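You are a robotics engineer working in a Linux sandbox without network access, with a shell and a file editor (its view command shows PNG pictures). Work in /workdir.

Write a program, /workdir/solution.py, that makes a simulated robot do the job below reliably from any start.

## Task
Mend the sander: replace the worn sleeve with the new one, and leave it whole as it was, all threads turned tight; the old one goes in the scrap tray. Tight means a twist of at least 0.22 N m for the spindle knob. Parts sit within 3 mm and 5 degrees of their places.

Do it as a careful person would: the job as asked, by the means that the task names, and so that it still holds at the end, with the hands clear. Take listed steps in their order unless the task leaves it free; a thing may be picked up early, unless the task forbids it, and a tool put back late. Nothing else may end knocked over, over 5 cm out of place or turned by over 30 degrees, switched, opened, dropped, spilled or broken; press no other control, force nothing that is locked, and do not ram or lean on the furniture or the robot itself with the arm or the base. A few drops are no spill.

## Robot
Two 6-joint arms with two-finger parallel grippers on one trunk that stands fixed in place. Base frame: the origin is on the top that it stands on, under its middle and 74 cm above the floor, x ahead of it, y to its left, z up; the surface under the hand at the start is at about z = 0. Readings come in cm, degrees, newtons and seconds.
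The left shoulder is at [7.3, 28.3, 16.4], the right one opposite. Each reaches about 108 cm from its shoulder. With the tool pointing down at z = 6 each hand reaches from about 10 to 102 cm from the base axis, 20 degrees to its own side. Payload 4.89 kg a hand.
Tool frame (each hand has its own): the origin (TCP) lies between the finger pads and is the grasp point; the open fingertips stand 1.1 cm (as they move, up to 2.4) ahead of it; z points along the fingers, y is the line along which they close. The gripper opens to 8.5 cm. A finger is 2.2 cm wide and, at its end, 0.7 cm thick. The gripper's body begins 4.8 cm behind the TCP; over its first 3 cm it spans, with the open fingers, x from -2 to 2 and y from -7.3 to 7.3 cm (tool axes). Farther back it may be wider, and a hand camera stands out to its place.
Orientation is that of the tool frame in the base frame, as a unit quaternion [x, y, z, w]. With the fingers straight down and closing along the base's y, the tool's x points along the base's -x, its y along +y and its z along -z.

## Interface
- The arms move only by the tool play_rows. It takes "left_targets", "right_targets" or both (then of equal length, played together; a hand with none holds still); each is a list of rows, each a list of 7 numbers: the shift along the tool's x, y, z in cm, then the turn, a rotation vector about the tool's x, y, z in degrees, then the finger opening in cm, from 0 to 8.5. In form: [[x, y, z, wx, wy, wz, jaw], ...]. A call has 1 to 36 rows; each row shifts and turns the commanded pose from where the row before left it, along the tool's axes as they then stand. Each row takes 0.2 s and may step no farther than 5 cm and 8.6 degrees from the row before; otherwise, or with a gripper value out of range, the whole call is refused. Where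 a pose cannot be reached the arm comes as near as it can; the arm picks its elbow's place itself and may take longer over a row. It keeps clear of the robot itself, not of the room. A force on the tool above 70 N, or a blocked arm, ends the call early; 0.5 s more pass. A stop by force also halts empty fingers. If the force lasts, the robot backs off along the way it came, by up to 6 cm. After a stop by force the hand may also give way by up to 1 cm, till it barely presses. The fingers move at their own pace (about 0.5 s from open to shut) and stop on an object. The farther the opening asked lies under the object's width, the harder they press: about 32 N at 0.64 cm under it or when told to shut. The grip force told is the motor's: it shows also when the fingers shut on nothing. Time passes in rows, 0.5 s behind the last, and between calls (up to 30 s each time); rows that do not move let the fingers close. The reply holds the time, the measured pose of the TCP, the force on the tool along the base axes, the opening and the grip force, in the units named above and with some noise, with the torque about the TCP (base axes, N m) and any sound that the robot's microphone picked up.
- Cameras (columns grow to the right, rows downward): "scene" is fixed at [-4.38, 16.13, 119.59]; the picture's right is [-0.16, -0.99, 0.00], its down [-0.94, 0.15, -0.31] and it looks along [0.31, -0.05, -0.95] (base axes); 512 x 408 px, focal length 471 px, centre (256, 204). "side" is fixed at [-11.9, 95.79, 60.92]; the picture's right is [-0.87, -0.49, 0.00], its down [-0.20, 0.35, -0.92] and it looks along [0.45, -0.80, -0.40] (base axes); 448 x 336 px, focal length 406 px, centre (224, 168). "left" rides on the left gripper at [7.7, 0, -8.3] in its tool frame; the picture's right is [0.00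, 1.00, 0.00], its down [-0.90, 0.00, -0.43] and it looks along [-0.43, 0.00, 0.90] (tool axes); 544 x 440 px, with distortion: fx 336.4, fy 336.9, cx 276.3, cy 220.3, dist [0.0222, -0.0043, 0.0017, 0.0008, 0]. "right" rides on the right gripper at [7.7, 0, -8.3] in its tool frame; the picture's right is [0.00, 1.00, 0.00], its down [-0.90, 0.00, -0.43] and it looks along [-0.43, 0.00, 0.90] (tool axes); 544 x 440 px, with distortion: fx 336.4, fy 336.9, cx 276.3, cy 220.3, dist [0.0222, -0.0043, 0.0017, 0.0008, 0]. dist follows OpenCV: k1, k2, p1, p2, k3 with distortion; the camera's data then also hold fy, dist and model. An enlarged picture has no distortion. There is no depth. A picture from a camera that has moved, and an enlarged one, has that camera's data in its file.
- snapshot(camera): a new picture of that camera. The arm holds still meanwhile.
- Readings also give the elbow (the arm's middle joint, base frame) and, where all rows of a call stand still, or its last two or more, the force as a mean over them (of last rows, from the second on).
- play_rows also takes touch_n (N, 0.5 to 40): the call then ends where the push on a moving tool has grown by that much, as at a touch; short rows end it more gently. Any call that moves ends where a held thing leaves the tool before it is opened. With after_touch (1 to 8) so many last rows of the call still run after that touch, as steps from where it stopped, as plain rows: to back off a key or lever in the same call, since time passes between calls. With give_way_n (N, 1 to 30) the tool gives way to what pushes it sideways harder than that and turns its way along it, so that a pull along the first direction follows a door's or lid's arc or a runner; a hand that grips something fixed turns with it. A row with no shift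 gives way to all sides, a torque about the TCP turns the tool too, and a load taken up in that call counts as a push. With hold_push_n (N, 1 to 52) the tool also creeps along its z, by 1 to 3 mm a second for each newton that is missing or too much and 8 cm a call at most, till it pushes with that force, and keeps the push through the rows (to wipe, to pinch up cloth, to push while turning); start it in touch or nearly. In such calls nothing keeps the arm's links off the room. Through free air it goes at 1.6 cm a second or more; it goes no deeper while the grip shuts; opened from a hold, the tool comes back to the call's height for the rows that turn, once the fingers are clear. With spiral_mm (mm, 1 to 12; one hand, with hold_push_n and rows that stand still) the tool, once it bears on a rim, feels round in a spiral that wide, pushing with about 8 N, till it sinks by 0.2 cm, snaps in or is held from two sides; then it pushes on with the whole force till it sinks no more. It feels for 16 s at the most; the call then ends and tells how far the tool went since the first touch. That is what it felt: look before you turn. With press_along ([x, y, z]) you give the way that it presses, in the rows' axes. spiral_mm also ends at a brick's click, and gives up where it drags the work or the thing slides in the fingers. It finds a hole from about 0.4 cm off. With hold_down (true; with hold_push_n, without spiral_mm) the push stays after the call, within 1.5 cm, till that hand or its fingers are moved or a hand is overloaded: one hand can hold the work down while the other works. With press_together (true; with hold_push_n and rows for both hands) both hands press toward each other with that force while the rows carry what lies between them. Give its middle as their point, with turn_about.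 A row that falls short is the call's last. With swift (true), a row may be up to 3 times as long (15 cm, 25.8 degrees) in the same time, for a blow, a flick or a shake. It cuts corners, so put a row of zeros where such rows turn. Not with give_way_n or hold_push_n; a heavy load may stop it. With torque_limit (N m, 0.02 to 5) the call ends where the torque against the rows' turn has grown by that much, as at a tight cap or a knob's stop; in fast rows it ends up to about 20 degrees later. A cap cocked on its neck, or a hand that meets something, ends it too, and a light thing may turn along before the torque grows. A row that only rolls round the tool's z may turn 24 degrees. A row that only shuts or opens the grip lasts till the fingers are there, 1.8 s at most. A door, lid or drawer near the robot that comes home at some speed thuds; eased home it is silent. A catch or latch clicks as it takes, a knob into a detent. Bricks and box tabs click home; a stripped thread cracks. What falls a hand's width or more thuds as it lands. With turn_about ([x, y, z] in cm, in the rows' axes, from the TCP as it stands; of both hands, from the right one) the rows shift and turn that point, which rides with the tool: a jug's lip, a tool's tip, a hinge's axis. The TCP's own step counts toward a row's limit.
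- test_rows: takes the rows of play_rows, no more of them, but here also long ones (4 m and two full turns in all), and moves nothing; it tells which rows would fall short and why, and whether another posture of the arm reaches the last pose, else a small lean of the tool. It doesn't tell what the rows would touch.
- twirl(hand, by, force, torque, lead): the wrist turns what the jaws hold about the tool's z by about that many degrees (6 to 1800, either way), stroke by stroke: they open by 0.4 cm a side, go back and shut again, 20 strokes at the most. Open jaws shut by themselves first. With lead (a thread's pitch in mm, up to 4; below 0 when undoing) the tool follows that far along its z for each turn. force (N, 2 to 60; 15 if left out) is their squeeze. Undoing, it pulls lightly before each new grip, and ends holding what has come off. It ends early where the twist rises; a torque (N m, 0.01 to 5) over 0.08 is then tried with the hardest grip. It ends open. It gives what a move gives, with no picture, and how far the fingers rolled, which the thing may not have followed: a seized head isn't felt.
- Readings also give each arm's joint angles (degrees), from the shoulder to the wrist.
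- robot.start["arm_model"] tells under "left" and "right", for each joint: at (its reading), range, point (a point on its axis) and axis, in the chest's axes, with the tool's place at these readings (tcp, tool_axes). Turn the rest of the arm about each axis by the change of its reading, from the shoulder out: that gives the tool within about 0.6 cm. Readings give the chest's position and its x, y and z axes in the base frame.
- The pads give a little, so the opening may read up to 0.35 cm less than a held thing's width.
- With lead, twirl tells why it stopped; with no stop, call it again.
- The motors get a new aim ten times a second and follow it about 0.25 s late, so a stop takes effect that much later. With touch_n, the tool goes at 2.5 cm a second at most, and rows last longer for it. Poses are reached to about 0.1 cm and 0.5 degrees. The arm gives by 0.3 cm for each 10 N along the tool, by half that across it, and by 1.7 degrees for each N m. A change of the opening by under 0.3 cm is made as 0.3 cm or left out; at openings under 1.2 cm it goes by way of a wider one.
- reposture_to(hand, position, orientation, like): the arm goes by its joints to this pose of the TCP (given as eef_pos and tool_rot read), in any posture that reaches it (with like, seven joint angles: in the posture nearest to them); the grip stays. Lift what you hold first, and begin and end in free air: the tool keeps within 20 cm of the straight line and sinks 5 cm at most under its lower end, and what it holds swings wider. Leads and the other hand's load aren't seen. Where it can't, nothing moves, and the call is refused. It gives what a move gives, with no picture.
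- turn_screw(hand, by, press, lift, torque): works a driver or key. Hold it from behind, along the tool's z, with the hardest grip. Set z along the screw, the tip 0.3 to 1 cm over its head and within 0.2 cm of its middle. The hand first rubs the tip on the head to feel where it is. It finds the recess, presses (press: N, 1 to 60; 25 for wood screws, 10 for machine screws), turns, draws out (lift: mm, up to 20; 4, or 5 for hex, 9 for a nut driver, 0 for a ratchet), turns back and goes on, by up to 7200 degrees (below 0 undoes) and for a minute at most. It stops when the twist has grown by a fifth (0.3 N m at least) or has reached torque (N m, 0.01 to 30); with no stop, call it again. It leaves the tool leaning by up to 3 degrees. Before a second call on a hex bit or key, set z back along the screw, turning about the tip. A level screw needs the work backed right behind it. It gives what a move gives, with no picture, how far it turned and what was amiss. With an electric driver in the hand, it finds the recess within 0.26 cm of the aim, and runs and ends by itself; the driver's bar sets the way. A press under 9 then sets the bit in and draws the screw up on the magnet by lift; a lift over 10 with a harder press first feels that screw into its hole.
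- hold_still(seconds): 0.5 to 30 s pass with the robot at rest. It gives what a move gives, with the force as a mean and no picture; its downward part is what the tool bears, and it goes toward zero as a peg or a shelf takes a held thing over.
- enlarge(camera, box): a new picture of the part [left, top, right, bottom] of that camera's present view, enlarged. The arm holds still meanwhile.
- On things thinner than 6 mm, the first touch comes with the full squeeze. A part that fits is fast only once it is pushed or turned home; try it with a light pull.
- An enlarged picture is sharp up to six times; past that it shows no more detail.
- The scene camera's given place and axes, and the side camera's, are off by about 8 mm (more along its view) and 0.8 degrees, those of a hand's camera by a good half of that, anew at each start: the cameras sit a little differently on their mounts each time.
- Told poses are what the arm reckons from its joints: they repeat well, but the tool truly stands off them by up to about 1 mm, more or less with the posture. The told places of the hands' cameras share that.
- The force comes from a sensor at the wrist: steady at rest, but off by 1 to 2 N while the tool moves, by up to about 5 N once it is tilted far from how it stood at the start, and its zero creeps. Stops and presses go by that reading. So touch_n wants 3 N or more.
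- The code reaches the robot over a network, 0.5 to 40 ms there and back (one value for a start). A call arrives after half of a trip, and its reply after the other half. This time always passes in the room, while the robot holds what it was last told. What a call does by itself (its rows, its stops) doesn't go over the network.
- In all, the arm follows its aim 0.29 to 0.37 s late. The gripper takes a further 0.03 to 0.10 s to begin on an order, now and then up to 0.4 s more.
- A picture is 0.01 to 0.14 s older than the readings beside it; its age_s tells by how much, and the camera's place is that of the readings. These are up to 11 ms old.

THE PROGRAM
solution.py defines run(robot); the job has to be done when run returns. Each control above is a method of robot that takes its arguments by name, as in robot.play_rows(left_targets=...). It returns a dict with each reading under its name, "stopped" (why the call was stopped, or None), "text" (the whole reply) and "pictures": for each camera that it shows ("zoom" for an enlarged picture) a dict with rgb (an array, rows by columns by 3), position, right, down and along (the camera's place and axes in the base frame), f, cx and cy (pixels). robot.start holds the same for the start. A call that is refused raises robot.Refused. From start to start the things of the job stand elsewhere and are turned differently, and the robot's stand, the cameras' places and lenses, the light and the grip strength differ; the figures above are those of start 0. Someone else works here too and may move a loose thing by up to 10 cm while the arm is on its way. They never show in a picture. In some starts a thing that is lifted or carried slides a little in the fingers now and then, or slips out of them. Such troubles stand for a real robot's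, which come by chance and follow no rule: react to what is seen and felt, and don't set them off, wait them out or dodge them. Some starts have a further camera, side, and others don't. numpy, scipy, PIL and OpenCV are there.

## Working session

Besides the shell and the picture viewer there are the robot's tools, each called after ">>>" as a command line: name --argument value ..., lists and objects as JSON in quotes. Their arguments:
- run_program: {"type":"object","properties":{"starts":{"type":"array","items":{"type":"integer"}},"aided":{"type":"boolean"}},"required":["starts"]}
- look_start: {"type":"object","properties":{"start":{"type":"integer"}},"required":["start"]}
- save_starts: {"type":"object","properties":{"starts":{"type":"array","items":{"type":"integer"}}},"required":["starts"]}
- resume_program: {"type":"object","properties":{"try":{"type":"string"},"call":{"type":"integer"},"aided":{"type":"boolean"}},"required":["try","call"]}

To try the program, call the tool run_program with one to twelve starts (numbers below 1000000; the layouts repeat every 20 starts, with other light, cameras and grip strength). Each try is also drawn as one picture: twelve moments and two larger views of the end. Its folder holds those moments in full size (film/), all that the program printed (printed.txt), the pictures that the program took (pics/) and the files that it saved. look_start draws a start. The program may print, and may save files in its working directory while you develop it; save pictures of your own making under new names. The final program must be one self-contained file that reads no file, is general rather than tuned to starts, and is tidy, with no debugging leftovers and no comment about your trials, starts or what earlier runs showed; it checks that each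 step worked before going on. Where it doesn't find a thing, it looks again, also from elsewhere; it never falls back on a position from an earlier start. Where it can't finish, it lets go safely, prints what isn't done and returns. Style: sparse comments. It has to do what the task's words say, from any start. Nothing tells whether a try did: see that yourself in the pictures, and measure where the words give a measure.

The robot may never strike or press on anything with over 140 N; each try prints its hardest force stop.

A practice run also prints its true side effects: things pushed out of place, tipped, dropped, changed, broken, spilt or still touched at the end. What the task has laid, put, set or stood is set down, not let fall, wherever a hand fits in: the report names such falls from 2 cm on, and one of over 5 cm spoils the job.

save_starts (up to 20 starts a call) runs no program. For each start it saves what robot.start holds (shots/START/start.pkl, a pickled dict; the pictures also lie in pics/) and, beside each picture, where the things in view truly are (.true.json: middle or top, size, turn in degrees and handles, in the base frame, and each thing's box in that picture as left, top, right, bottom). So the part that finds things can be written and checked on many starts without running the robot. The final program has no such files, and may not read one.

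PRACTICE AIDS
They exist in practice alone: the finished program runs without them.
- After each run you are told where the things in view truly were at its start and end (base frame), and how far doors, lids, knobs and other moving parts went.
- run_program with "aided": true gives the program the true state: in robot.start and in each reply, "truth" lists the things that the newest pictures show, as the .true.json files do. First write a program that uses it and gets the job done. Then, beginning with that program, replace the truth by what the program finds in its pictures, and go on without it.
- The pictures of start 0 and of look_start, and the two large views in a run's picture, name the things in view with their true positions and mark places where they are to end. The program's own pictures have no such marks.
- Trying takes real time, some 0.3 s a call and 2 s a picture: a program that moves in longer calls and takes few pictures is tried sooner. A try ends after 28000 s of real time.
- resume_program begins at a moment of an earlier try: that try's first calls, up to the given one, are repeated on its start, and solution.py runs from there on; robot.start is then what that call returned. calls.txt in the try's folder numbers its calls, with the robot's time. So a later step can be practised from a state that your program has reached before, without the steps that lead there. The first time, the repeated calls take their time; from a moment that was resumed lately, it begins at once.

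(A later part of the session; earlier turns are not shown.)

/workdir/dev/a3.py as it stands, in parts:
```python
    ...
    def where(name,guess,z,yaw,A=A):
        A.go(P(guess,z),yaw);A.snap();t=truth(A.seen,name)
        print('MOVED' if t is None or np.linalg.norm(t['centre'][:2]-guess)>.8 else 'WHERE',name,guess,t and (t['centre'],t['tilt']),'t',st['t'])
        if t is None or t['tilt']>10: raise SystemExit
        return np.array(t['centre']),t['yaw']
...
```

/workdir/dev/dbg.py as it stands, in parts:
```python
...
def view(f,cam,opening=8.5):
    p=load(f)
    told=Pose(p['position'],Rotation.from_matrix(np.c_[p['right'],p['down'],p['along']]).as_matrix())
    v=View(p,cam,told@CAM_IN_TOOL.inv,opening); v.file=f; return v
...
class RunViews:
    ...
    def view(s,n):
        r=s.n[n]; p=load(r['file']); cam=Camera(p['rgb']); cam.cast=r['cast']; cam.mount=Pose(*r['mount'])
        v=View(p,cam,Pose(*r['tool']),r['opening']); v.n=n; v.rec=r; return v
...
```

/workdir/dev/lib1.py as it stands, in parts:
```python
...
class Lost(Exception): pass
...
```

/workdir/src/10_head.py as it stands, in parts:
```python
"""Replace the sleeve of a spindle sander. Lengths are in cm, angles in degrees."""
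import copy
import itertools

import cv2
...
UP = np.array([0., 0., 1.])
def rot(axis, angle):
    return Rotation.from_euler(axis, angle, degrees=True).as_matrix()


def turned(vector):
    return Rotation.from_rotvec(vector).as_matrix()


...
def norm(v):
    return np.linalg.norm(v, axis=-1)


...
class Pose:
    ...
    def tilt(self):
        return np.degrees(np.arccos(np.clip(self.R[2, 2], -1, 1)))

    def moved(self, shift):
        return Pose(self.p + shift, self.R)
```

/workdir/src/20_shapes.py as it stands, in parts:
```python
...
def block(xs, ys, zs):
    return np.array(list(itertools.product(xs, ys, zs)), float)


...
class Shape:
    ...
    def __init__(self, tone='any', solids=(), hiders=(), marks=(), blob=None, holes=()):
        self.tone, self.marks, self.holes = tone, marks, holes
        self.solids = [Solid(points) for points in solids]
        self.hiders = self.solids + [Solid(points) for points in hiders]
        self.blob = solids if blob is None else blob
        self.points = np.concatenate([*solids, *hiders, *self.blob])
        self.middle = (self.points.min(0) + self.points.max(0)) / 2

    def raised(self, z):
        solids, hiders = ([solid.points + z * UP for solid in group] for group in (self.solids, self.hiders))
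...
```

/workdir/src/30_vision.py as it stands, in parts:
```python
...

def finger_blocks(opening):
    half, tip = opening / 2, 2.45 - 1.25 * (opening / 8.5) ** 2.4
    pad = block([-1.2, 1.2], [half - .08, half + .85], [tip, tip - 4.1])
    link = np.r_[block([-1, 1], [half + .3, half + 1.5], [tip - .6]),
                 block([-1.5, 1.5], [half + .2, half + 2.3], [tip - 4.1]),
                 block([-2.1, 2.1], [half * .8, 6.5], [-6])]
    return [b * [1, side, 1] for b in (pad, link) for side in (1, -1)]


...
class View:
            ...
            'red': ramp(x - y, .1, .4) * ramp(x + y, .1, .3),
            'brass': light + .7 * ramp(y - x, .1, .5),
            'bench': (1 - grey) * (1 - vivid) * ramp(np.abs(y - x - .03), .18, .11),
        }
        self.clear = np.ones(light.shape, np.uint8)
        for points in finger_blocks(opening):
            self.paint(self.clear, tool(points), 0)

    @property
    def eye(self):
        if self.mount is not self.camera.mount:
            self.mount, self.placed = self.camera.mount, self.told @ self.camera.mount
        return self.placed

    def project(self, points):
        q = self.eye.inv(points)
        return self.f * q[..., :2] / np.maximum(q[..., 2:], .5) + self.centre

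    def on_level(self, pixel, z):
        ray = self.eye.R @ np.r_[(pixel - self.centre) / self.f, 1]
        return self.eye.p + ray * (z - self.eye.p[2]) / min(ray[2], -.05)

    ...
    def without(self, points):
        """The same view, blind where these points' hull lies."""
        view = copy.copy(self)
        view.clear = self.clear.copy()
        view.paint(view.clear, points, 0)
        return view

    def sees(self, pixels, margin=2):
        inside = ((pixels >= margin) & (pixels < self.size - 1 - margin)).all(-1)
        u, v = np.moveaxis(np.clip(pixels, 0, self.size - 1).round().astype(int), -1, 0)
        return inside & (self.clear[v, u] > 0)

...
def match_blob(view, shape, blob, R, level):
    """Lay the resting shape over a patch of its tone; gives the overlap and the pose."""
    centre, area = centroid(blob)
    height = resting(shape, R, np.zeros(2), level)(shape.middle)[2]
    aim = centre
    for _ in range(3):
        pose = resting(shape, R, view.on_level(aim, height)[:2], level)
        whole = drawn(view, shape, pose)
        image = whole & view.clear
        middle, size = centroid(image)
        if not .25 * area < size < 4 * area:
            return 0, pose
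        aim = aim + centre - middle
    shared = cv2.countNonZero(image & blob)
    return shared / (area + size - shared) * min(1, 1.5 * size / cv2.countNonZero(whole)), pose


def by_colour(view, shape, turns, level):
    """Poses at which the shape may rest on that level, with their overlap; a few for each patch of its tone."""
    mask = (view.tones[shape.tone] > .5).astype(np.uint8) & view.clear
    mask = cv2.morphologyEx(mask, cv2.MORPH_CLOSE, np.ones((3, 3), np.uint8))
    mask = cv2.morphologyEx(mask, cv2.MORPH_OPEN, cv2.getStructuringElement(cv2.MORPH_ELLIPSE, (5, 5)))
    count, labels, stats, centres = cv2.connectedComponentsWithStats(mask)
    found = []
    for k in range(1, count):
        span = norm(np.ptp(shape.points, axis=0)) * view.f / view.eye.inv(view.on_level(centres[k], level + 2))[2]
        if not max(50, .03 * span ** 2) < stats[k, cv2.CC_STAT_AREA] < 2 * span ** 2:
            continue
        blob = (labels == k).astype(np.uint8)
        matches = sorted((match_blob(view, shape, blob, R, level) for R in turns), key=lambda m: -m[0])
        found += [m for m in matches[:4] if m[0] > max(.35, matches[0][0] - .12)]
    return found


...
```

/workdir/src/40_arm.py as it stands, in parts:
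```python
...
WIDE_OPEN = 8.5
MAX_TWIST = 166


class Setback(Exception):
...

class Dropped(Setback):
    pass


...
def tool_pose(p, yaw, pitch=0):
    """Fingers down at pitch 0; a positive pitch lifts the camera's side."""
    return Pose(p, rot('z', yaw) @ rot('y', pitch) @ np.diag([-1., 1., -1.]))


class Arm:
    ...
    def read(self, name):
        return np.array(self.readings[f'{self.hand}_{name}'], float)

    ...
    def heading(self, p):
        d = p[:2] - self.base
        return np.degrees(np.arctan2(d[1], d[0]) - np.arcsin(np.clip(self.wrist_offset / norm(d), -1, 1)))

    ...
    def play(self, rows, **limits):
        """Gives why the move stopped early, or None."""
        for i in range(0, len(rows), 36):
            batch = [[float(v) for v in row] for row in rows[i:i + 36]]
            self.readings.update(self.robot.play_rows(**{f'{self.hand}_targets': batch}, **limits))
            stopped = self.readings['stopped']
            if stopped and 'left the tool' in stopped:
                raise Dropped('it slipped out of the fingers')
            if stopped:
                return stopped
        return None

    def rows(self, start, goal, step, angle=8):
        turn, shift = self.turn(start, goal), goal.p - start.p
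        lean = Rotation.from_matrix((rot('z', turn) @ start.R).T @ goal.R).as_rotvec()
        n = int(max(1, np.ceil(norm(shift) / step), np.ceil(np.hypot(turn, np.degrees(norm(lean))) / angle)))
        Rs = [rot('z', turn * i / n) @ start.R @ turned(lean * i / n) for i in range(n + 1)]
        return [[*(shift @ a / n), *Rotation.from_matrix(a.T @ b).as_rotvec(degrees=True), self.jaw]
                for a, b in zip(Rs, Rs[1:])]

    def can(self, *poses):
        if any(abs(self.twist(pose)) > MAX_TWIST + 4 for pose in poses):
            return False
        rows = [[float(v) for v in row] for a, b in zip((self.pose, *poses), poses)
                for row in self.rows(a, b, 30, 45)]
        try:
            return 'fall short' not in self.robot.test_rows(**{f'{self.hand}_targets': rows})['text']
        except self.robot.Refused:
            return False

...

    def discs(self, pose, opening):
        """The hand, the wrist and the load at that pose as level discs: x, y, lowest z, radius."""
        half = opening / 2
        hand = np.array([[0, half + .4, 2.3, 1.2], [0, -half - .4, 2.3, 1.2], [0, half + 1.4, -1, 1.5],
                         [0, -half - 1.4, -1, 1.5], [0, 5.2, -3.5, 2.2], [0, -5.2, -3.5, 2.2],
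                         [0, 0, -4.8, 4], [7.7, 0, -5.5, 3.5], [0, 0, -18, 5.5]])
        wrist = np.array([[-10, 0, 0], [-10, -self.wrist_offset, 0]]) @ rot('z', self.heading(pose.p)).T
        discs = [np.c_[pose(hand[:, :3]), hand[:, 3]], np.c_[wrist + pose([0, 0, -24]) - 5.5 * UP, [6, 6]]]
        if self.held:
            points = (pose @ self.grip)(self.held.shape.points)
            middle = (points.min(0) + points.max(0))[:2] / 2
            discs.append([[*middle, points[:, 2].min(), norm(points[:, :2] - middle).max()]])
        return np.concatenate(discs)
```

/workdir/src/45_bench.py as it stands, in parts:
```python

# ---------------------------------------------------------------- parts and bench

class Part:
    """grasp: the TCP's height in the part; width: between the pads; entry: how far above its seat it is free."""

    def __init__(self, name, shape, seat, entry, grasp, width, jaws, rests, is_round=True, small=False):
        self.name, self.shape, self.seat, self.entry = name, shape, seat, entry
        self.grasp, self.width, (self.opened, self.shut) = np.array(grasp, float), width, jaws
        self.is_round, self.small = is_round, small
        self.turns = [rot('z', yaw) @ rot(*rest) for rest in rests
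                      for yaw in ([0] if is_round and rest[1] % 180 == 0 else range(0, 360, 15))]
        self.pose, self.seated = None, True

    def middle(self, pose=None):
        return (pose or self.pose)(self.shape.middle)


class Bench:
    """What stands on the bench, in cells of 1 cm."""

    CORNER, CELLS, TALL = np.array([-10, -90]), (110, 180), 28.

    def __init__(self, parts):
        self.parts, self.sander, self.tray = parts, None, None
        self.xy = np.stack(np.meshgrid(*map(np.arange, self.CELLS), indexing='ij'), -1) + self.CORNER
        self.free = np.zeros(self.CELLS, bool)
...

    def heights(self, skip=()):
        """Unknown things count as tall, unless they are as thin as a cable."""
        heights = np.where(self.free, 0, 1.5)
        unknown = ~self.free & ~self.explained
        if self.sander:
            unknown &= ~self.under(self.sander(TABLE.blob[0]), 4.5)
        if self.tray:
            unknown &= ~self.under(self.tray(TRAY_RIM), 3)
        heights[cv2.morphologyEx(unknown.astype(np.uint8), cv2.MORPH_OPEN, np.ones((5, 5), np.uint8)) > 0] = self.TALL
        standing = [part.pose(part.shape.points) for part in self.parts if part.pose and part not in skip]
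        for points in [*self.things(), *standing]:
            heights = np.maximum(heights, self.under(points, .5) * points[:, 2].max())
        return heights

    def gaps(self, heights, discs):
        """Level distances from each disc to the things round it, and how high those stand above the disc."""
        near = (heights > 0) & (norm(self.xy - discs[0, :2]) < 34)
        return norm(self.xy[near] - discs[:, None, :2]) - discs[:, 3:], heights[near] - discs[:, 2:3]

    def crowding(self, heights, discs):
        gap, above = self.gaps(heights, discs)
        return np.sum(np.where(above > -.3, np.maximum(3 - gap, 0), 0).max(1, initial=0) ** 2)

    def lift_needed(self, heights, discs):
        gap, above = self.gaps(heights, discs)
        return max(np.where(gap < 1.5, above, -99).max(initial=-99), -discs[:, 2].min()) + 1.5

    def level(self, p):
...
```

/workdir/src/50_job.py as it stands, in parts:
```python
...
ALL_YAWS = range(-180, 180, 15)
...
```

View /tmp/m.png

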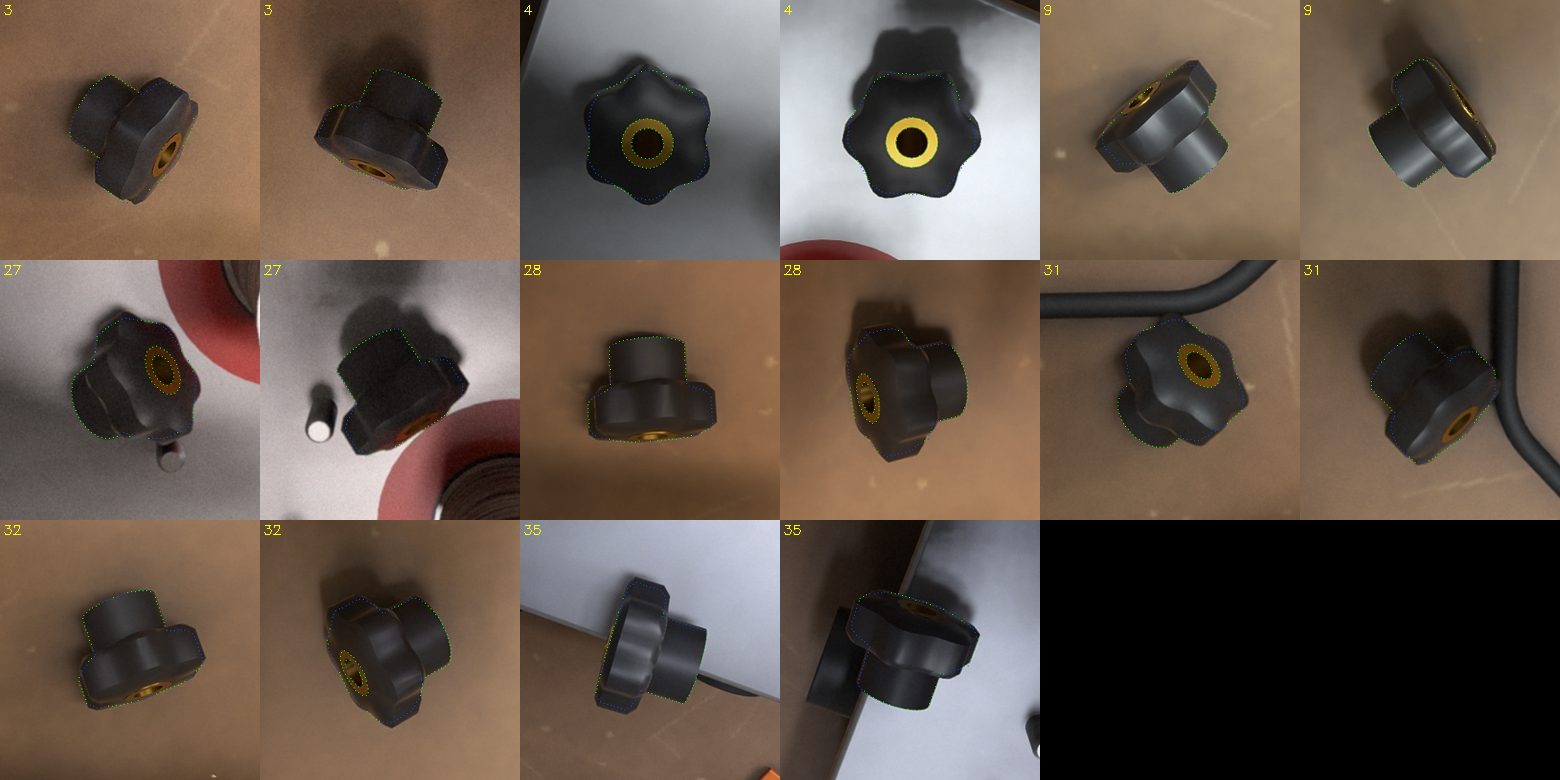

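```bash
cd /workdir && python3 dev/t_exam.py washer "worn sleeve"; cp /tmp/m.png /tmp/m1.png; python3 dev/t_exam.py "new sleeve" guard
```

```text
start1 2 t 162 z 12.2 | best 0.07 tilt 1 err [ 1.   0.3 -0.3] | 0.07/0.06:0>1 0.06/0.08:180>180 0.2s
start3 2 t 0 z 0.7 | best 0.58 tilt 1 err [0.1 0.  0. ] | 0.58/-1.00:0>1 0.58/-1.00:0>1 0.58/0.22:0>1 0.44/0.22:180>173 0.36/-1.00:180>175 0.36/-1.00:180>175 0.4s
start4 2 t 180 z 0.7 | best 0.82 tilt 179 err [ 0.1 -0.1 -0. ] | 0.82/0.30:180>179 0.19/0.21:0>6 0.2s
start9 2 t 0 z 0.7 | best 0.72 tilt 0 err [ 0.1 -0.  -0. ] | 0.72/0.28:0>0 0.31/0.19:180>173 0.2s
start26 2 t 0 z 11.9 | best 0.64 tilt 0 err [ 0.1  0.1 -0. ] | 0.64/0.18:0>0 0.28/0.18:180>172 0.2s
start27 2 t 180 z 11.9 | best 0.69 tilt 179 err [-0. -0.  0.] | 0.69/0.24:180>179 0.27/0.18:0>11 0.2s
start28 2 t 180 z 0.7 | best 0.09 tilt 2 err [-2.3 -1.4  0. ] | 0.09/0.08:0>2 0.09/0.12:180>179 0.2s
start31 2 t 139 z 12.5 | best 0.32 tilt 178 err [ 0.2 -0.3 -0.4] | 0.32/0.19:180>178 0.11/0.14:0>2 0.2s
016_start32 nothing
start35 2 t 0 z 0.7 | best 0.68 tilt 1 err [ 0.1  0.1 -0.1] | 0.68/0.18:0>1 0.29/0.24:180>172 0.2s
016_start1 no close
start3 2 t 0 z 4.2 | best 0.57 tilt 0 err [-0.1 -0.  -0.4] | 0.57/0.68:0>0 0.37/0.35:90>90 0.33/0.36:68>66 0.32/0.35:90>90 0.31/0.38:68>65 0.29/0.35:90>88 0.28/0.37:68>69 0.6s
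start4 2 t 0 z 4.2 | best 0.63 tilt 0 err [-0.  -0.1 -0.4] | 0.63/0.80:0>0 0.35/0.47:68>69 0.33/0.47:90>89 0.32/0.47:90>90 0.29/0.46:68>66 0.29/0.40:90>88 0.21/0.51:68>70 0.6s
start9 2 t 69 z 3.8 | best 0.63 tilt 68 err [ 0.2  0.1 -0.3] | 0.63/0.38:68>68 0.49/0.36:68>71 0.45/0.35:68>71 0.44/0.26:90>89 0.38/0.30:90>90 0.38/0.30:90>91 0.29/0.27:0>1 0.6s
start26 2 t 0 z 4.2 | best 0.79 tilt 0 err [ 0.  -0.  -0.1] | 0.79/0.80:0>0 0.38/0.32:90>92 0.35/0.32:90>90 0.33/0.41:68>67 0.32/0.44:68>68 0.29/0.41:68>68 0.24/0.32:90>88 0.6s
start27 2 t 0 z 15.0 | best 0.83 tilt 0 err [ 0.1 -0.1  0.2] | 0.83/0.72:0>0 0.36/0.40:90>89 0.32/0.40:90>94 0.29/0.37:68>66 0.27/0.36:68>65 0.27/0.35:68>68 0.24/0.39:90>89 0.5s
start28 2 t 0 z 4.2 | best 0.89 tilt 0 err [ 0.1  0.1 -0. ] | 0.89/0.70:0>0 0.31/0.46:68>68 0.30/0.38:68>68 0.28/0.41:68>68 0.28/0.33:90>89 0.19/0.34:90>90 0.18/0.34:90>90 0.7s
start31 2 t 90 z 2.6 | best 0.72 tilt 88 err [ 0.1  0.1 -0.1] | 0.72/0.31:90>88 0.47/0.36:90>92 0.44/0.36:90>90 0.44/0.40:68>72 0.41/0.41:68>65 0.38/0.42:68>70 0.30/0.33:0>4 0.7s
start32 2 t 113 z 3.9 | best 0.70 tilt 66 err [ 0.  -0.  -0.3] | 0.70/0.52:68>66 0.39/0.43:68>71 0.39/0.26:90>90 0.37/0.26:90>91 0.31/0.26:90>91 0.28/0.40:68>69 0.22/0.37:0>0 0.6s
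start35 2 t 0 z 15.0 | best 0.77 tilt 0 err [-0.1  0.   0. ] | 0.77/0.66:0>0 0.36/0.38:68>67 0.34/0.38:90>90 0.33/0.35:68>68 0.30/0.41:90>87 0.29/0.41:90>88 0.26/0.34:68>67 0.6s
start1 2 t 0 z 15.0 | best 0.75 tilt 0 err [-0.   0.1  0. ] | 0.75/0.81:0>0 0.1s
start4 2 t 90 z 2.2 | best 0.99 tilt 90 err [-0. -0. -0.] | 0.99/0.98:90>90 0.81/0.98:90>90 0.1s
start9 2 t 90 z 2.1 | best 1.00 tilt 89 err [-0.1 -0.1  0.1] | 1.00/0.95:90>89 0.83/0.95:90>90 0.1s
start26 2 t 90 z 2.2 | best 1.00 tilt 90 err [ 0.   0.1 -0. ] | 1.00/0.99:90>90 0.89/0.99:90>90 0.1s
start27 2 t 0 z 3.8 | best 0.79 tilt 0 err [-0.  -0.1  0. ] | 0.79/0.83:0>0 0.1s
start28 2 t 90 z 2.2 | best 1.00 tilt 90 err [ 0.1  0.  -0.1] | 1.00/0.99:90>90 0.82/0.99:90>90 0.1s
start31 2 t 90 z 2.2 | best 1.00 tilt 89 err [ 0.  -0.1  0. ] | 1.00/0.97:90>89 0.90/0.97:90>87 0.1s
start32 2 t 90 z 2.2 | best 1.00 tilt 90 err [-0.1  0.   0. ] | 1.00/0.88:90>90 0.77/0.88:90>90 0.77/0.88:90>90 0.1s
start35 2 t 0 z 15.0 | best 0.81 tilt 0 err [0.1 0.  0. ] | 0.81/0.83:0>0 0.1s
start1 2 t 103 z 3.4 | best 1.00 tilt 103 err [-0.  0.  0.] | 1.00/0.96:103>103 0.66/0.89:78>75 0.45/0.91:103>101 0.45/0.90:78>79 0.5s
start3 2 t 103 z 3.4 | best 0.94 tilt 103 err [ 0.1 -0.  -0. ] | 0.94/0.87:103>103 0.93/0.85:103>103 0.42/0.88:103>100 0.35/0.87:78>82 0.5s
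start4 2 t 103 z 3.4 | best 0.98 tilt 103 err [-0.  -0.   0.1] | 0.98/0.83:103>103 0.97/0.90:103>103 0.63/0.87:78>75 0.57/0.83:78>77 0.5s
start9 2 t 90 z 3.6 | best 0.98 tilt 90 err [-0.1  0.  -0.1] | 0.98/0.74:90>90 0.97/0.79:90>90 0.56/0.73:90>91 0.5s
016_start26 nothing
start27 2 t 103 z 3.4 | best 0.98 tilt 102 err [-0.1  0.   0.1] | 0.98/0.95:103>102 0.66/0.92:78>76 0.42/0.91:78>82 0.35/0.94:103>102 0.6s
start28 2 t 90 z 3.6 | best 0.80 tilt 90 err [ 0.3  0.1 -0. ] | 0.80/0.76:90>90 0.74/0.69:90>90 0.17/0.69:90>89 0.5s
start31 2 t 0 z 7.8 | best 0.88 tilt 1 err [ 0.   0.1 -0.1] | 0.88/0.89:0>1 0.85/0.88:0>1 0.23/0.78:0>1 0.5s
start32 2 t 0 z 7.8 | best 0.99 tilt 0 err [0. 0. 0.] | 0.99/0.95:0>0 0.3s
start35 2 t 89 z 3.8 | best 0.90 tilt 89 err [ 0.1  0.  -0.1] | 0.90/0.89:90>89 0.57/0.80:90>92 0.4s
```

View /tmp/m1.png

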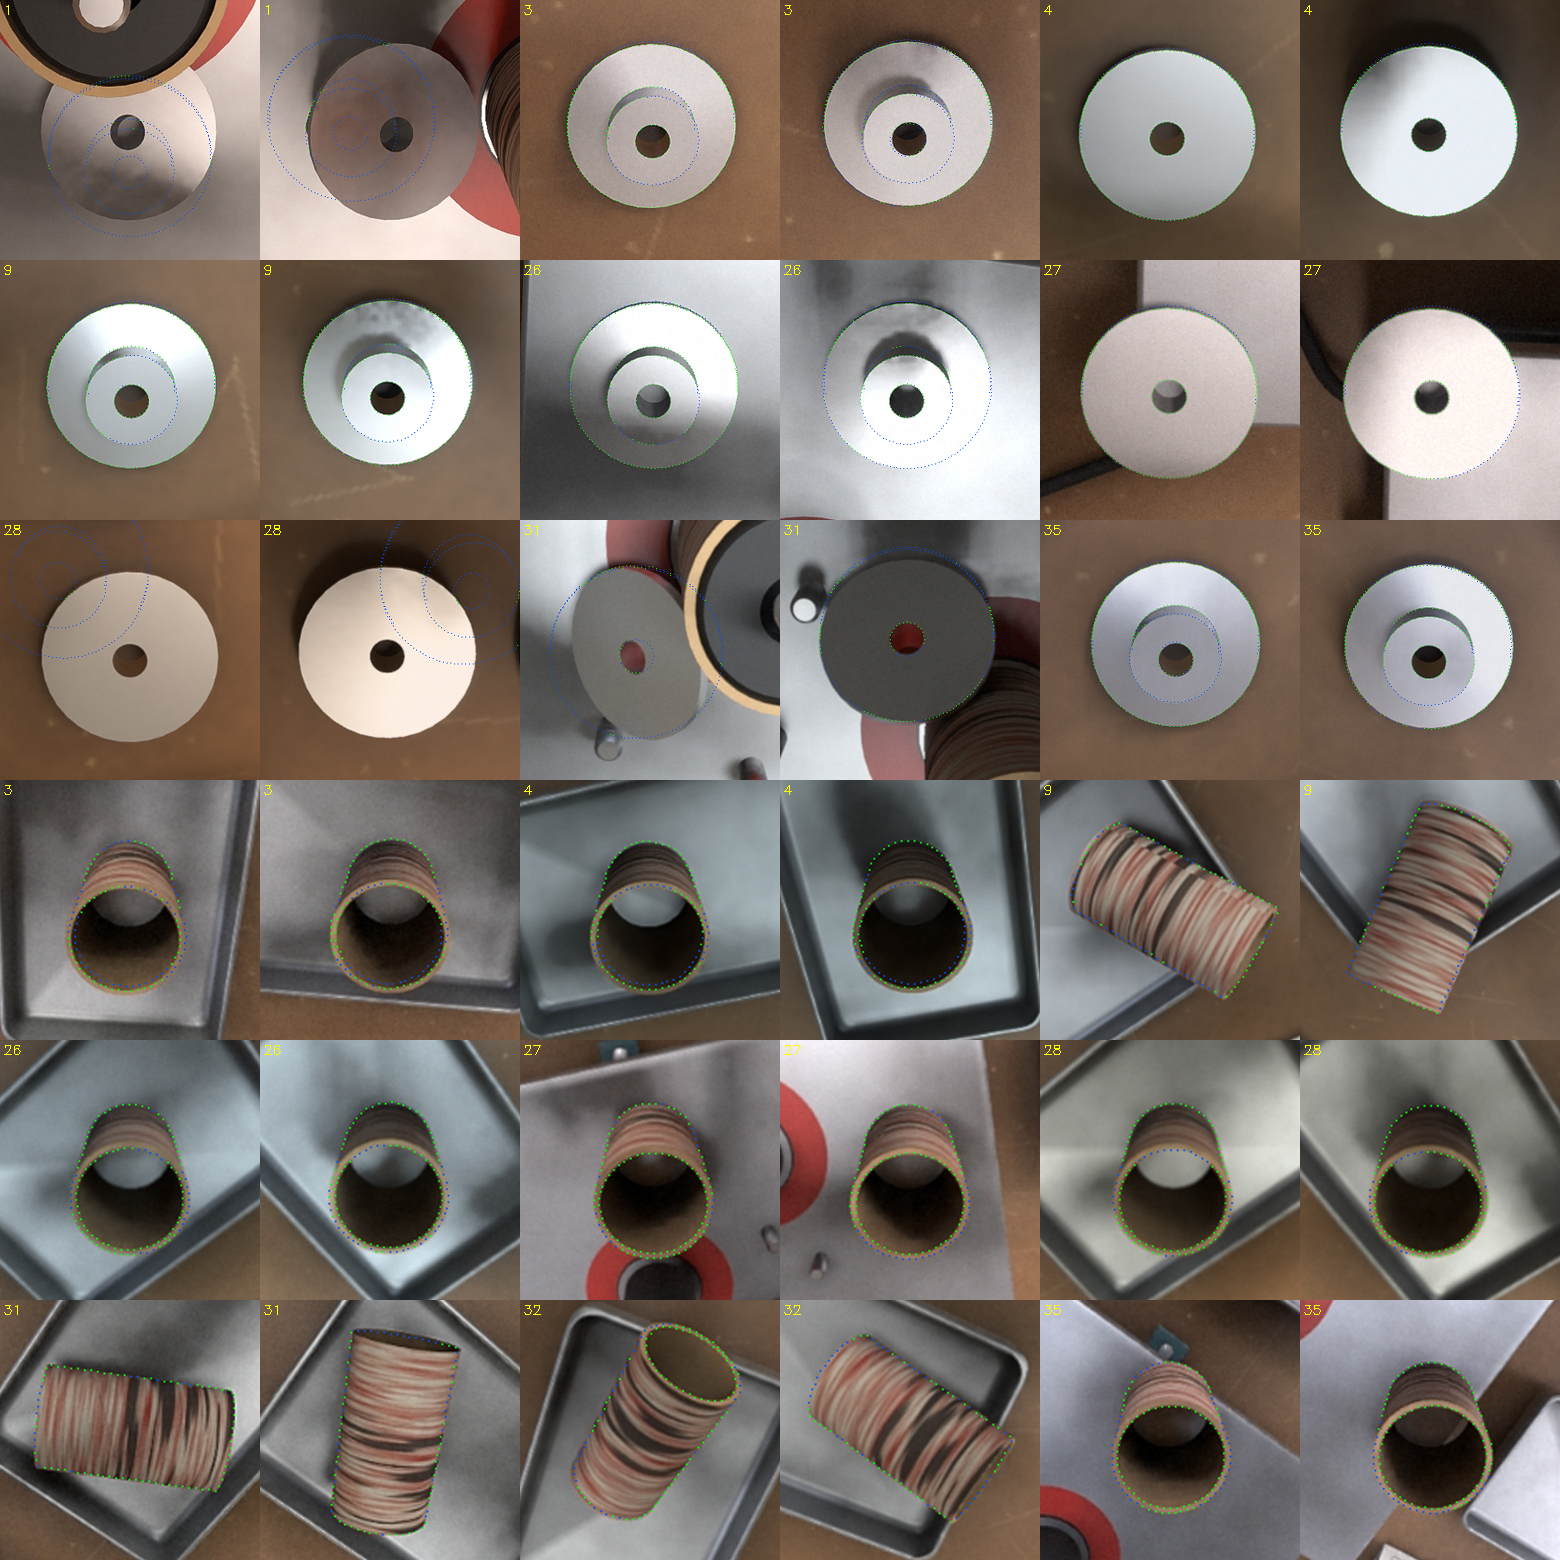

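View /tmp/m.png

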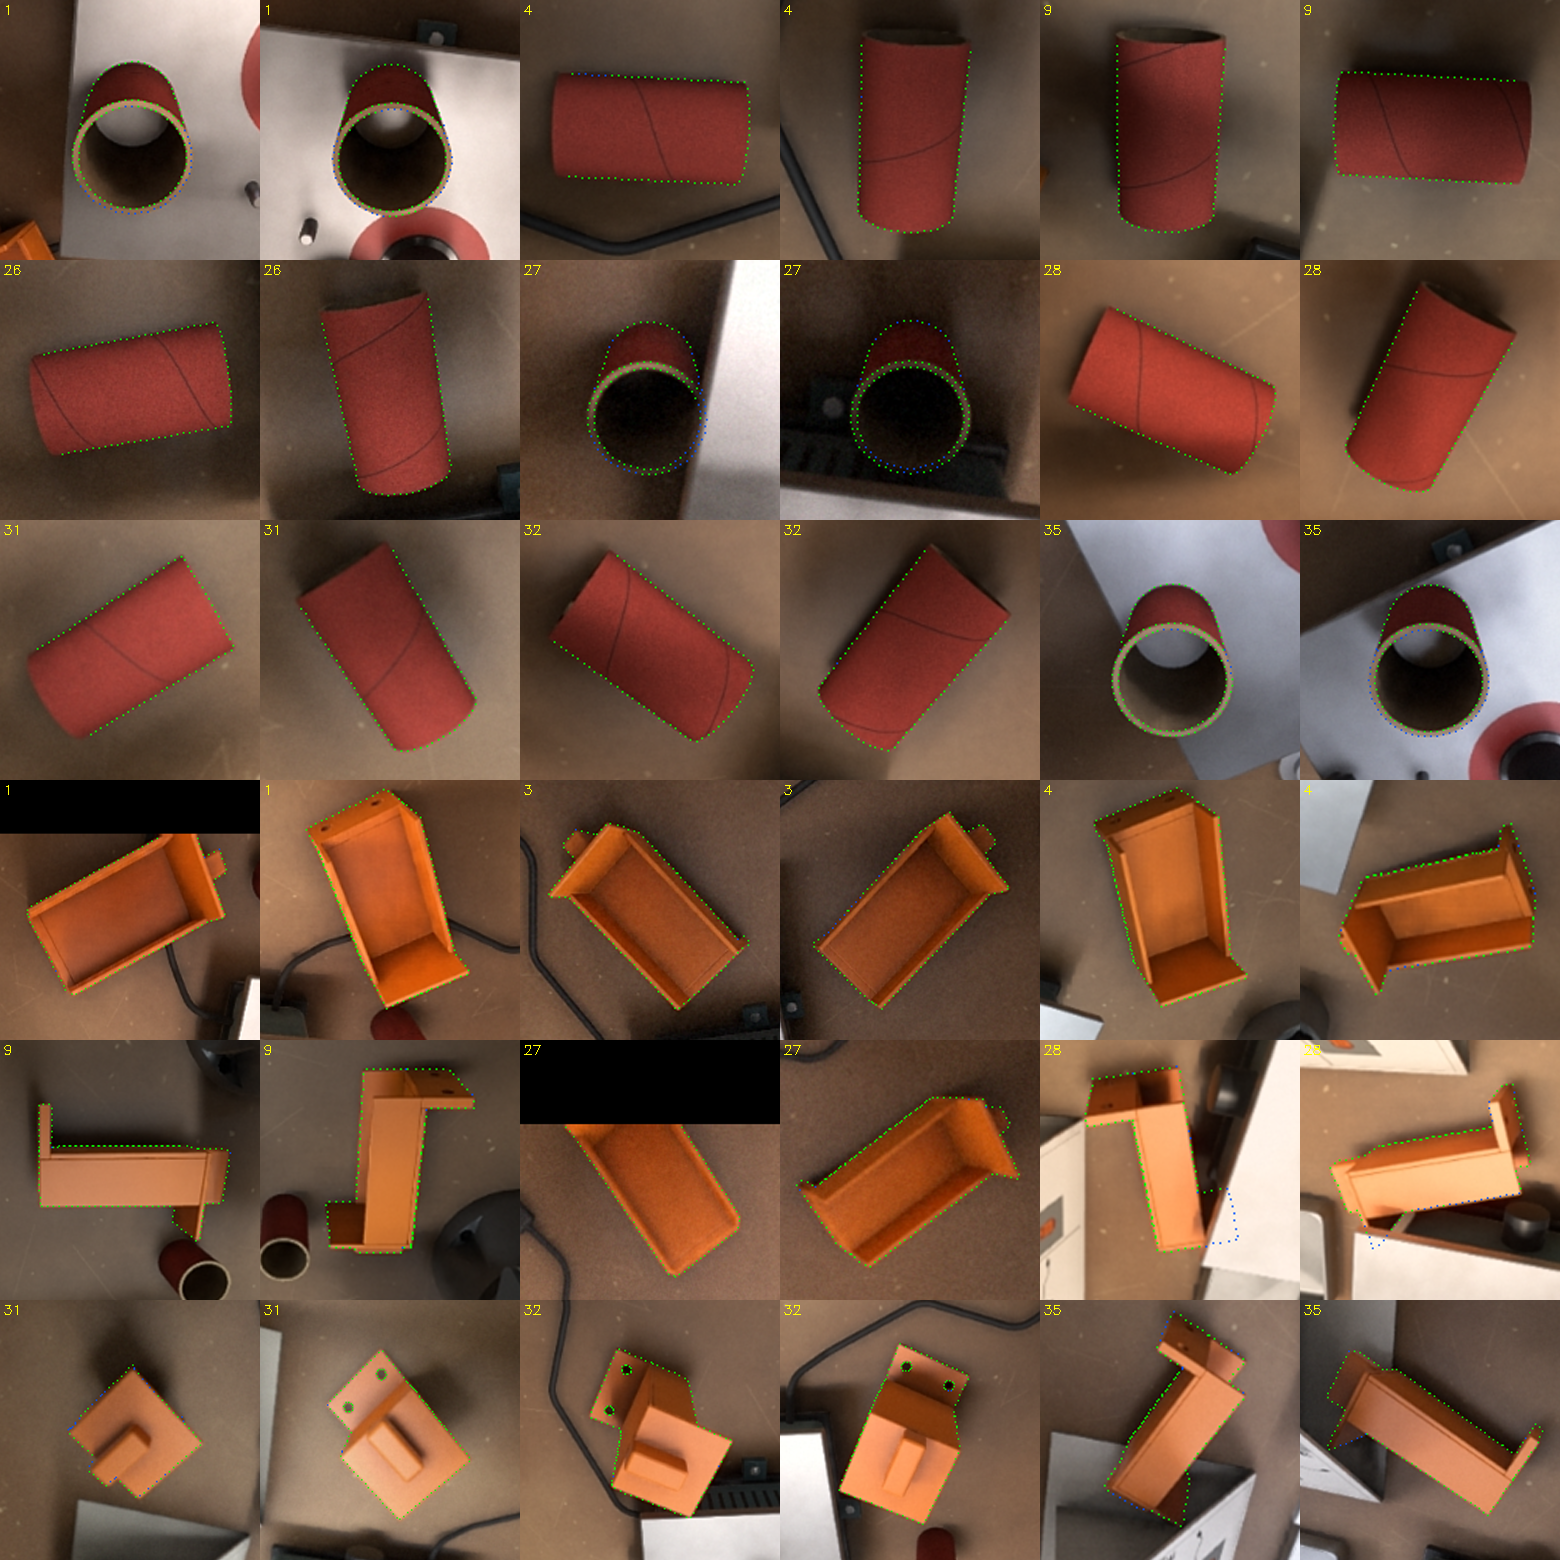

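```bash
cd /workdir && cp -r src dev/src_backup_$(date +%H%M) && grep -h "op[23]\.[0-9]* g[1-9][0-9]" runs/015_*/log.txt | grep -o " op[0-9.]*" | sort | uniq -c | awk '{printf "%s:%s ",$2,$1}'; echo
python3 - <<'EOF'
import re
def sub(path, a, b):
    s = open(path).read(); assert s.count(a) == 1, (path, a, s.count(a)); open(path, 'w').write(s.replace(a, b))

H='src/10_head.py'
sub(H, "import copy\nimport itertools\n", "import contextlib\nimport copy\nimport itertools\nfrom collections import namedtuple\n")
sub(H, "    @property\n    def tilt(self):", "    @property\n    def pitch(self):\n        return np.degrees(np.arctan2(self.R[2, 0], -self.R[2, 2]))\n\n    @property\n    def tilt(self):")

S='src/20_shapes.py'
sub(S, "        self.middle = (self.points.min(0) + self.points.max(0)) / 2\n", "        self.middle = (self.points.min(0) + self.points.max(0)) / 2\n        self.size = norm(np.ptp(self.points, axis=0))\n")

V='src/30_vision.py'
sub(V, "def finger_blocks(opening):\n    half, tip = opening / 2, 2.45 - 1.25 * (opening / 8.5) ** 2.4\n", "def fingertip(opening):\n    return 2.45 - 1.25 * (opening / 8.5) ** 2.4\n\n\ndef finger_blocks(opening):\n    half, tip = opening / 2, fingertip(opening)\n")
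sub(V, "    def sees(self, pixels, margin=2):", "    def within(self, points):\n        view = self.without(points)\n        view.clear ^= self.clear\n        return view\n\n    def sees(self, pixels, margin=2):")
sub(V, "span = norm(np.ptp(shape.points, axis=0)) * view.f", "span = shape.size * view.f")
sub(V, "        for _ in range(3):\n            best = shifts[score.argmax()]\n            found.append((score.max(), pose.moved(best)))\n            score[norm(shifts - best) < 2] = -1\n    return found",
       "        for _ in range(3):\n            best = shifts[score.argmax()]\n            found.append((score.max(), pose.moved(best)))\n            score[norm(shifts - best) < 2] = -1\n    return [(score, pose) for score, pose in found if score > .2]")

A='src/40_arm.py'
s=open(A).read()
i=s.index("    def rows(self"); j=s.index("    def can(self")
s=s[:i]+'''    def way(self, start, goal, step, angle):
        """Poses from start to goal, so far apart at most, with the wrist turning inside its range."""
        turn, shift = self.turn(start, goal), goal.p - start.p
        lean = Rotation.from_matrix((rot('z', turn) @ start.R).T @ goal.R).as_rotvec()
        n = int(max(1, np.ceil(norm(shift) / step), np.ceil(np.hypot(turn, np.degrees(norm(lean))) / angle)))
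        return [Pose(start.p + shift * t, rot('z', turn * t) @ start.R @ turned(lean * t))
                for t in np.linspace(0, 1, n + 1)]

    def rows(self, start, goal, step, angle=8):
        steps = (a.inv @ b for a, b in itertools.pairwise(self.way(start, goal, step, angle)))
        return [[*step.p, *Rotation.from_matrix(step.R).as_rotvec(degrees=True), self.jaw] for step in steps]

'''+s[j:]
i=s.index("    def discs(self")
s=s[:i]+'''    def discs(self, pose, opening):
        """Fingertips, hand and wrist at that pose as level discs: x, y, lowest z, radius."""
        half = opening / 2
        sides = [(half + .4, fingertip(opening), 1.1), (half + 1.4, -1, 1.5), (5.2, -3.5, 2.2)]
        hand = np.array([[0, side * y, z, r] for y, z, r in sides for side in (1, -1)]
                        + [[0, 0, -4.8, 2.2], [7.7, 0, -7, 2.7], [0, 0, -9, 4], [0, 0, -18, 5.5]])
        sag = hand[:, 3:] * norm(pose.R[:2, 2]) * UP
        wrist = pose([0, 0, -24])
        outward, across, _ = rot('z', self.heading(wrist)).T
        link = np.cross(across, pose.R[:, 2])
        joint = wrist + 10 * link / norm(link)
        beside = joint - self.wrist_offset * across
        arm = np.array([wrist, joint, beside, beside + 8 * (UP - outward)]) - 5.5 * UP
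        return np.r_[np.c_[pose(hand[:, :3]) - sag, hand[:, 3]], np.c_[arm, np.full(4, 6)]]

    def loaded(self, pose):
        """The discs, with one more for the held part."""
        if not self.held:
            return self.discs(pose, self.jaw)
        points = (pose @ self.grip)(self.held.whole.points)
        middle = (points.min(0) + points.max(0))[:2] / 2
        load = [*middle, points[:, 2].min(), norm(points[:, :2] - middle).max()]
        return np.r_[self.discs(pose, self.held.hold.width), [load]]
'''
s=s.replace("MAX_TWIST = 166\n", "MAX_TWIST = 166\nMIN_PITCH, MAX_PITCH = -42, 76\n")
s=s.replace("for a, b in zip((self.pose, *poses), poses)\n", "for a, b in itertools.pairwise((self.pose, *poses))\n")
s=s.replace('''class Dropped(Setback):
    pass
''','''class Lost(Setback):
    """The part is not where it was thought to be."""
''').replace("raise Dropped(", "raise Lost(")
open(A,'w').write(s)

B='src/45_bench.py'
s=open(B).read()
i=s.index("class Part:"); j=s.index("class Bench:")
s=s[:i]+'''# The point of a part that comes between the pads, how far ahead of the TCP, and the part's width there.
Hold = namedtuple('Hold', 'point ahead width')


class Part:
    """entry: how far above its seat it is free; grasp: its hold from above; rests: a hold for each way to lie.

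    shape is what shows of it from above, whole what shows from any side.
    """

    def __init__(self, name, shape, seat, entry, grasp, rests, whole=None, is_round=True, is_tube=False):
        self.name, self.shape, self.whole = name, shape, whole or shape
        self.seat, self.entry, self.grasp, self.rests = seat, entry, grasp, rests
        self.is_round, self.is_tube, self.small = is_round, is_tube, shape.size < 8
        self.turns = [rot('z', yaw) @ rot(axis, tilt) for axis, tilt in rests
                      for yaw in range(0, 60 if is_round and tilt % 180 == 0 else 360, 15)]
        self.pose, self.hold, self.seated, self.lost_at = None, grasp, False, None

    def middle(self, pose=None):
        return (pose or self.pose)(self.shape.middle)

    @property
    def askew(self):
        return self.hold is not self.grasp

    @property
    def seen(self):
        return self.whole if self.askew else self.shape

    @property
    def opened(self):
        return min(self.hold.width + 2.1, WIDE_OPEN)

    def holds(self):
        askew = self.rests[max(self.rests, key=lambda rest: rot(*rest)[2] @ self.pose.R[2])]
        return [self.grasp] if self.seated else [self.grasp, askew] if self.pose.tilt < 12 else [askew]

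    def grasps(self, level):
        """Poses of the tool for the present hold. The fingers close along the axis that the part has tipped over."""
        pose, hold = self.pose, self.hold
        if 12 < pose.tilt < 168:
            yaws = np.degrees(np.arctan2(pose.R[1, 2], pose.R[0, 2])) + np.array([0, 180])
        else:
            yaws = ALL_YAWS if self.is_round else [pose.yaw + 180, pose.yaw][:1 + self.askew]
        if not self.askew:
            return [tool_pose(pose(hold.point), yaw) for yaw in yaws]
        tools = []
        for yaw, pitch in itertools.product(yaws, range(MIN_PITCH, MAX_PITCH - 10, 6)):
            tool = tool_pose(pose(hold.point), yaw, pitch) @ Pose(-hold.ahead * UP)
            tips = tool(block((-1.1, 1.1), [0], [fingertip(hold.width)]))
            tool = tool.moved(max(0, level + .25 - tips[:, 2].min()) * UP)
            x, y, z = (tool.inv @ pose)(self.whole.points).T
            if np.where(np.abs(x) < 2.6, z - .5 * np.abs(y) > -4.4, z > -6).all():
                tools.append(tool)
        return tools

    def upright_pitch(self, tool):
        """The tool's pitch at which the part, gripped as it lies now, would stand."""
        period = 180 if self.is_tube else 360
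        lowest = (MIN_PITCH + MAX_PITCH - period) / 2
        return ((self.pose.inv @ tool).pitch - lowest) % period + lowest

    def attitudes(self, tool):
        """Ways for the held part to be set down, from upright to how it lies now; a small part may topple."""
        if not self.askew:
            return [np.eye(3)]
        upright, inside = self.upright_pitch(tool), self.pose.inv @ tool
        pitches = np.linspace(upright, tool.pitch, 2 + int(abs(upright - tool.pitch) / 4))
        return [turned(np.radians(pitch - inside.pitch) * inside.R[:, 1]) for pitch in pitches
                if pitch == pitches[-1] or MIN_PITCH <= pitch <= MAX_PITCH and (self.small or abs(pitch - upright) < 10)]


'''+s[j:]
s=s.replace("part.pose(part.shape.points) for part in self.parts if part.pose and part not in skip","part.pose(part.whole.points) for part in self.parts if part.pose and part is not skip").replace("def heights(self, skip=()):","def heights(self, skip=None):")
s=s.replace("discs[0, :2]) < 34)","discs[:, :2].mean(0)) < 42)")
s=s.replace('''    def crowding(self, heights, discs):
        gap, above = self.gaps(heights, discs)
''','''    def crowding(self, heights, discs):
        """How closely things stand round the discs; infinite if more than the fingertips might touch."""
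        if discs[:2, 2].min() < .1 or discs[2:, 2].min() < .8:
            return np.inf
        gap, above = self.gaps(heights, discs)
        if ((gap < 0) & (above > 0))[2:].any():
            return np.inf
''')
s=s.replace("# ---------------------------------------------------------------- parts and bench\n\n","# ---------------------------------------------------------------- parts and bench\n\nALL_YAWS = range(-180, 180, 15)\n\n")
open(B,'w').write(s)
EOF
sed -n 1,20p src/45_bench.py
```

```text
op2.24:10 op2.25:10 op2.28:2 op2.29:8 op2.31:14 op2.33:6 op2.39:60 op2.4:24 op2.41:16 op2.42:3 op3.27:66 op3.28:13 op3.29:35 op3.31:34 op3.32:9 op3.33:65 op3.34:28 op3.35:26 op3.36:49 op3.37:40 op3.38:29 op3.39:25 op3.4:26 op3.41:32 


# ---------------------------------------------------------------- parts and bench

ALL_YAWS = range(-180, 180, 15)

# The point of a part that comes between the pads, how far ahead of the TCP, and the part's width there.
Hold = namedtuple('Hold', 'point ahead width')


class Part:
    """entry: how far above its seat it is free; grasp: its hold from above; rests: a hold for each way to lie.

    shape is what shows of it from above, whole what shows from any side.
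    """

    def __init__(self, name, shape, seat, entry, grasp, rests, whole=None, is_round=True, is_tube=False):
        self.name, self.shape, self.whole = name, shape, whole or shape
        self.seat, self.entry, self.grasp, self.rests = seat, entry, grasp, rests
        self.is_round, self.is_tube, self.small = is_round, is_tube, shape.size < 8
```

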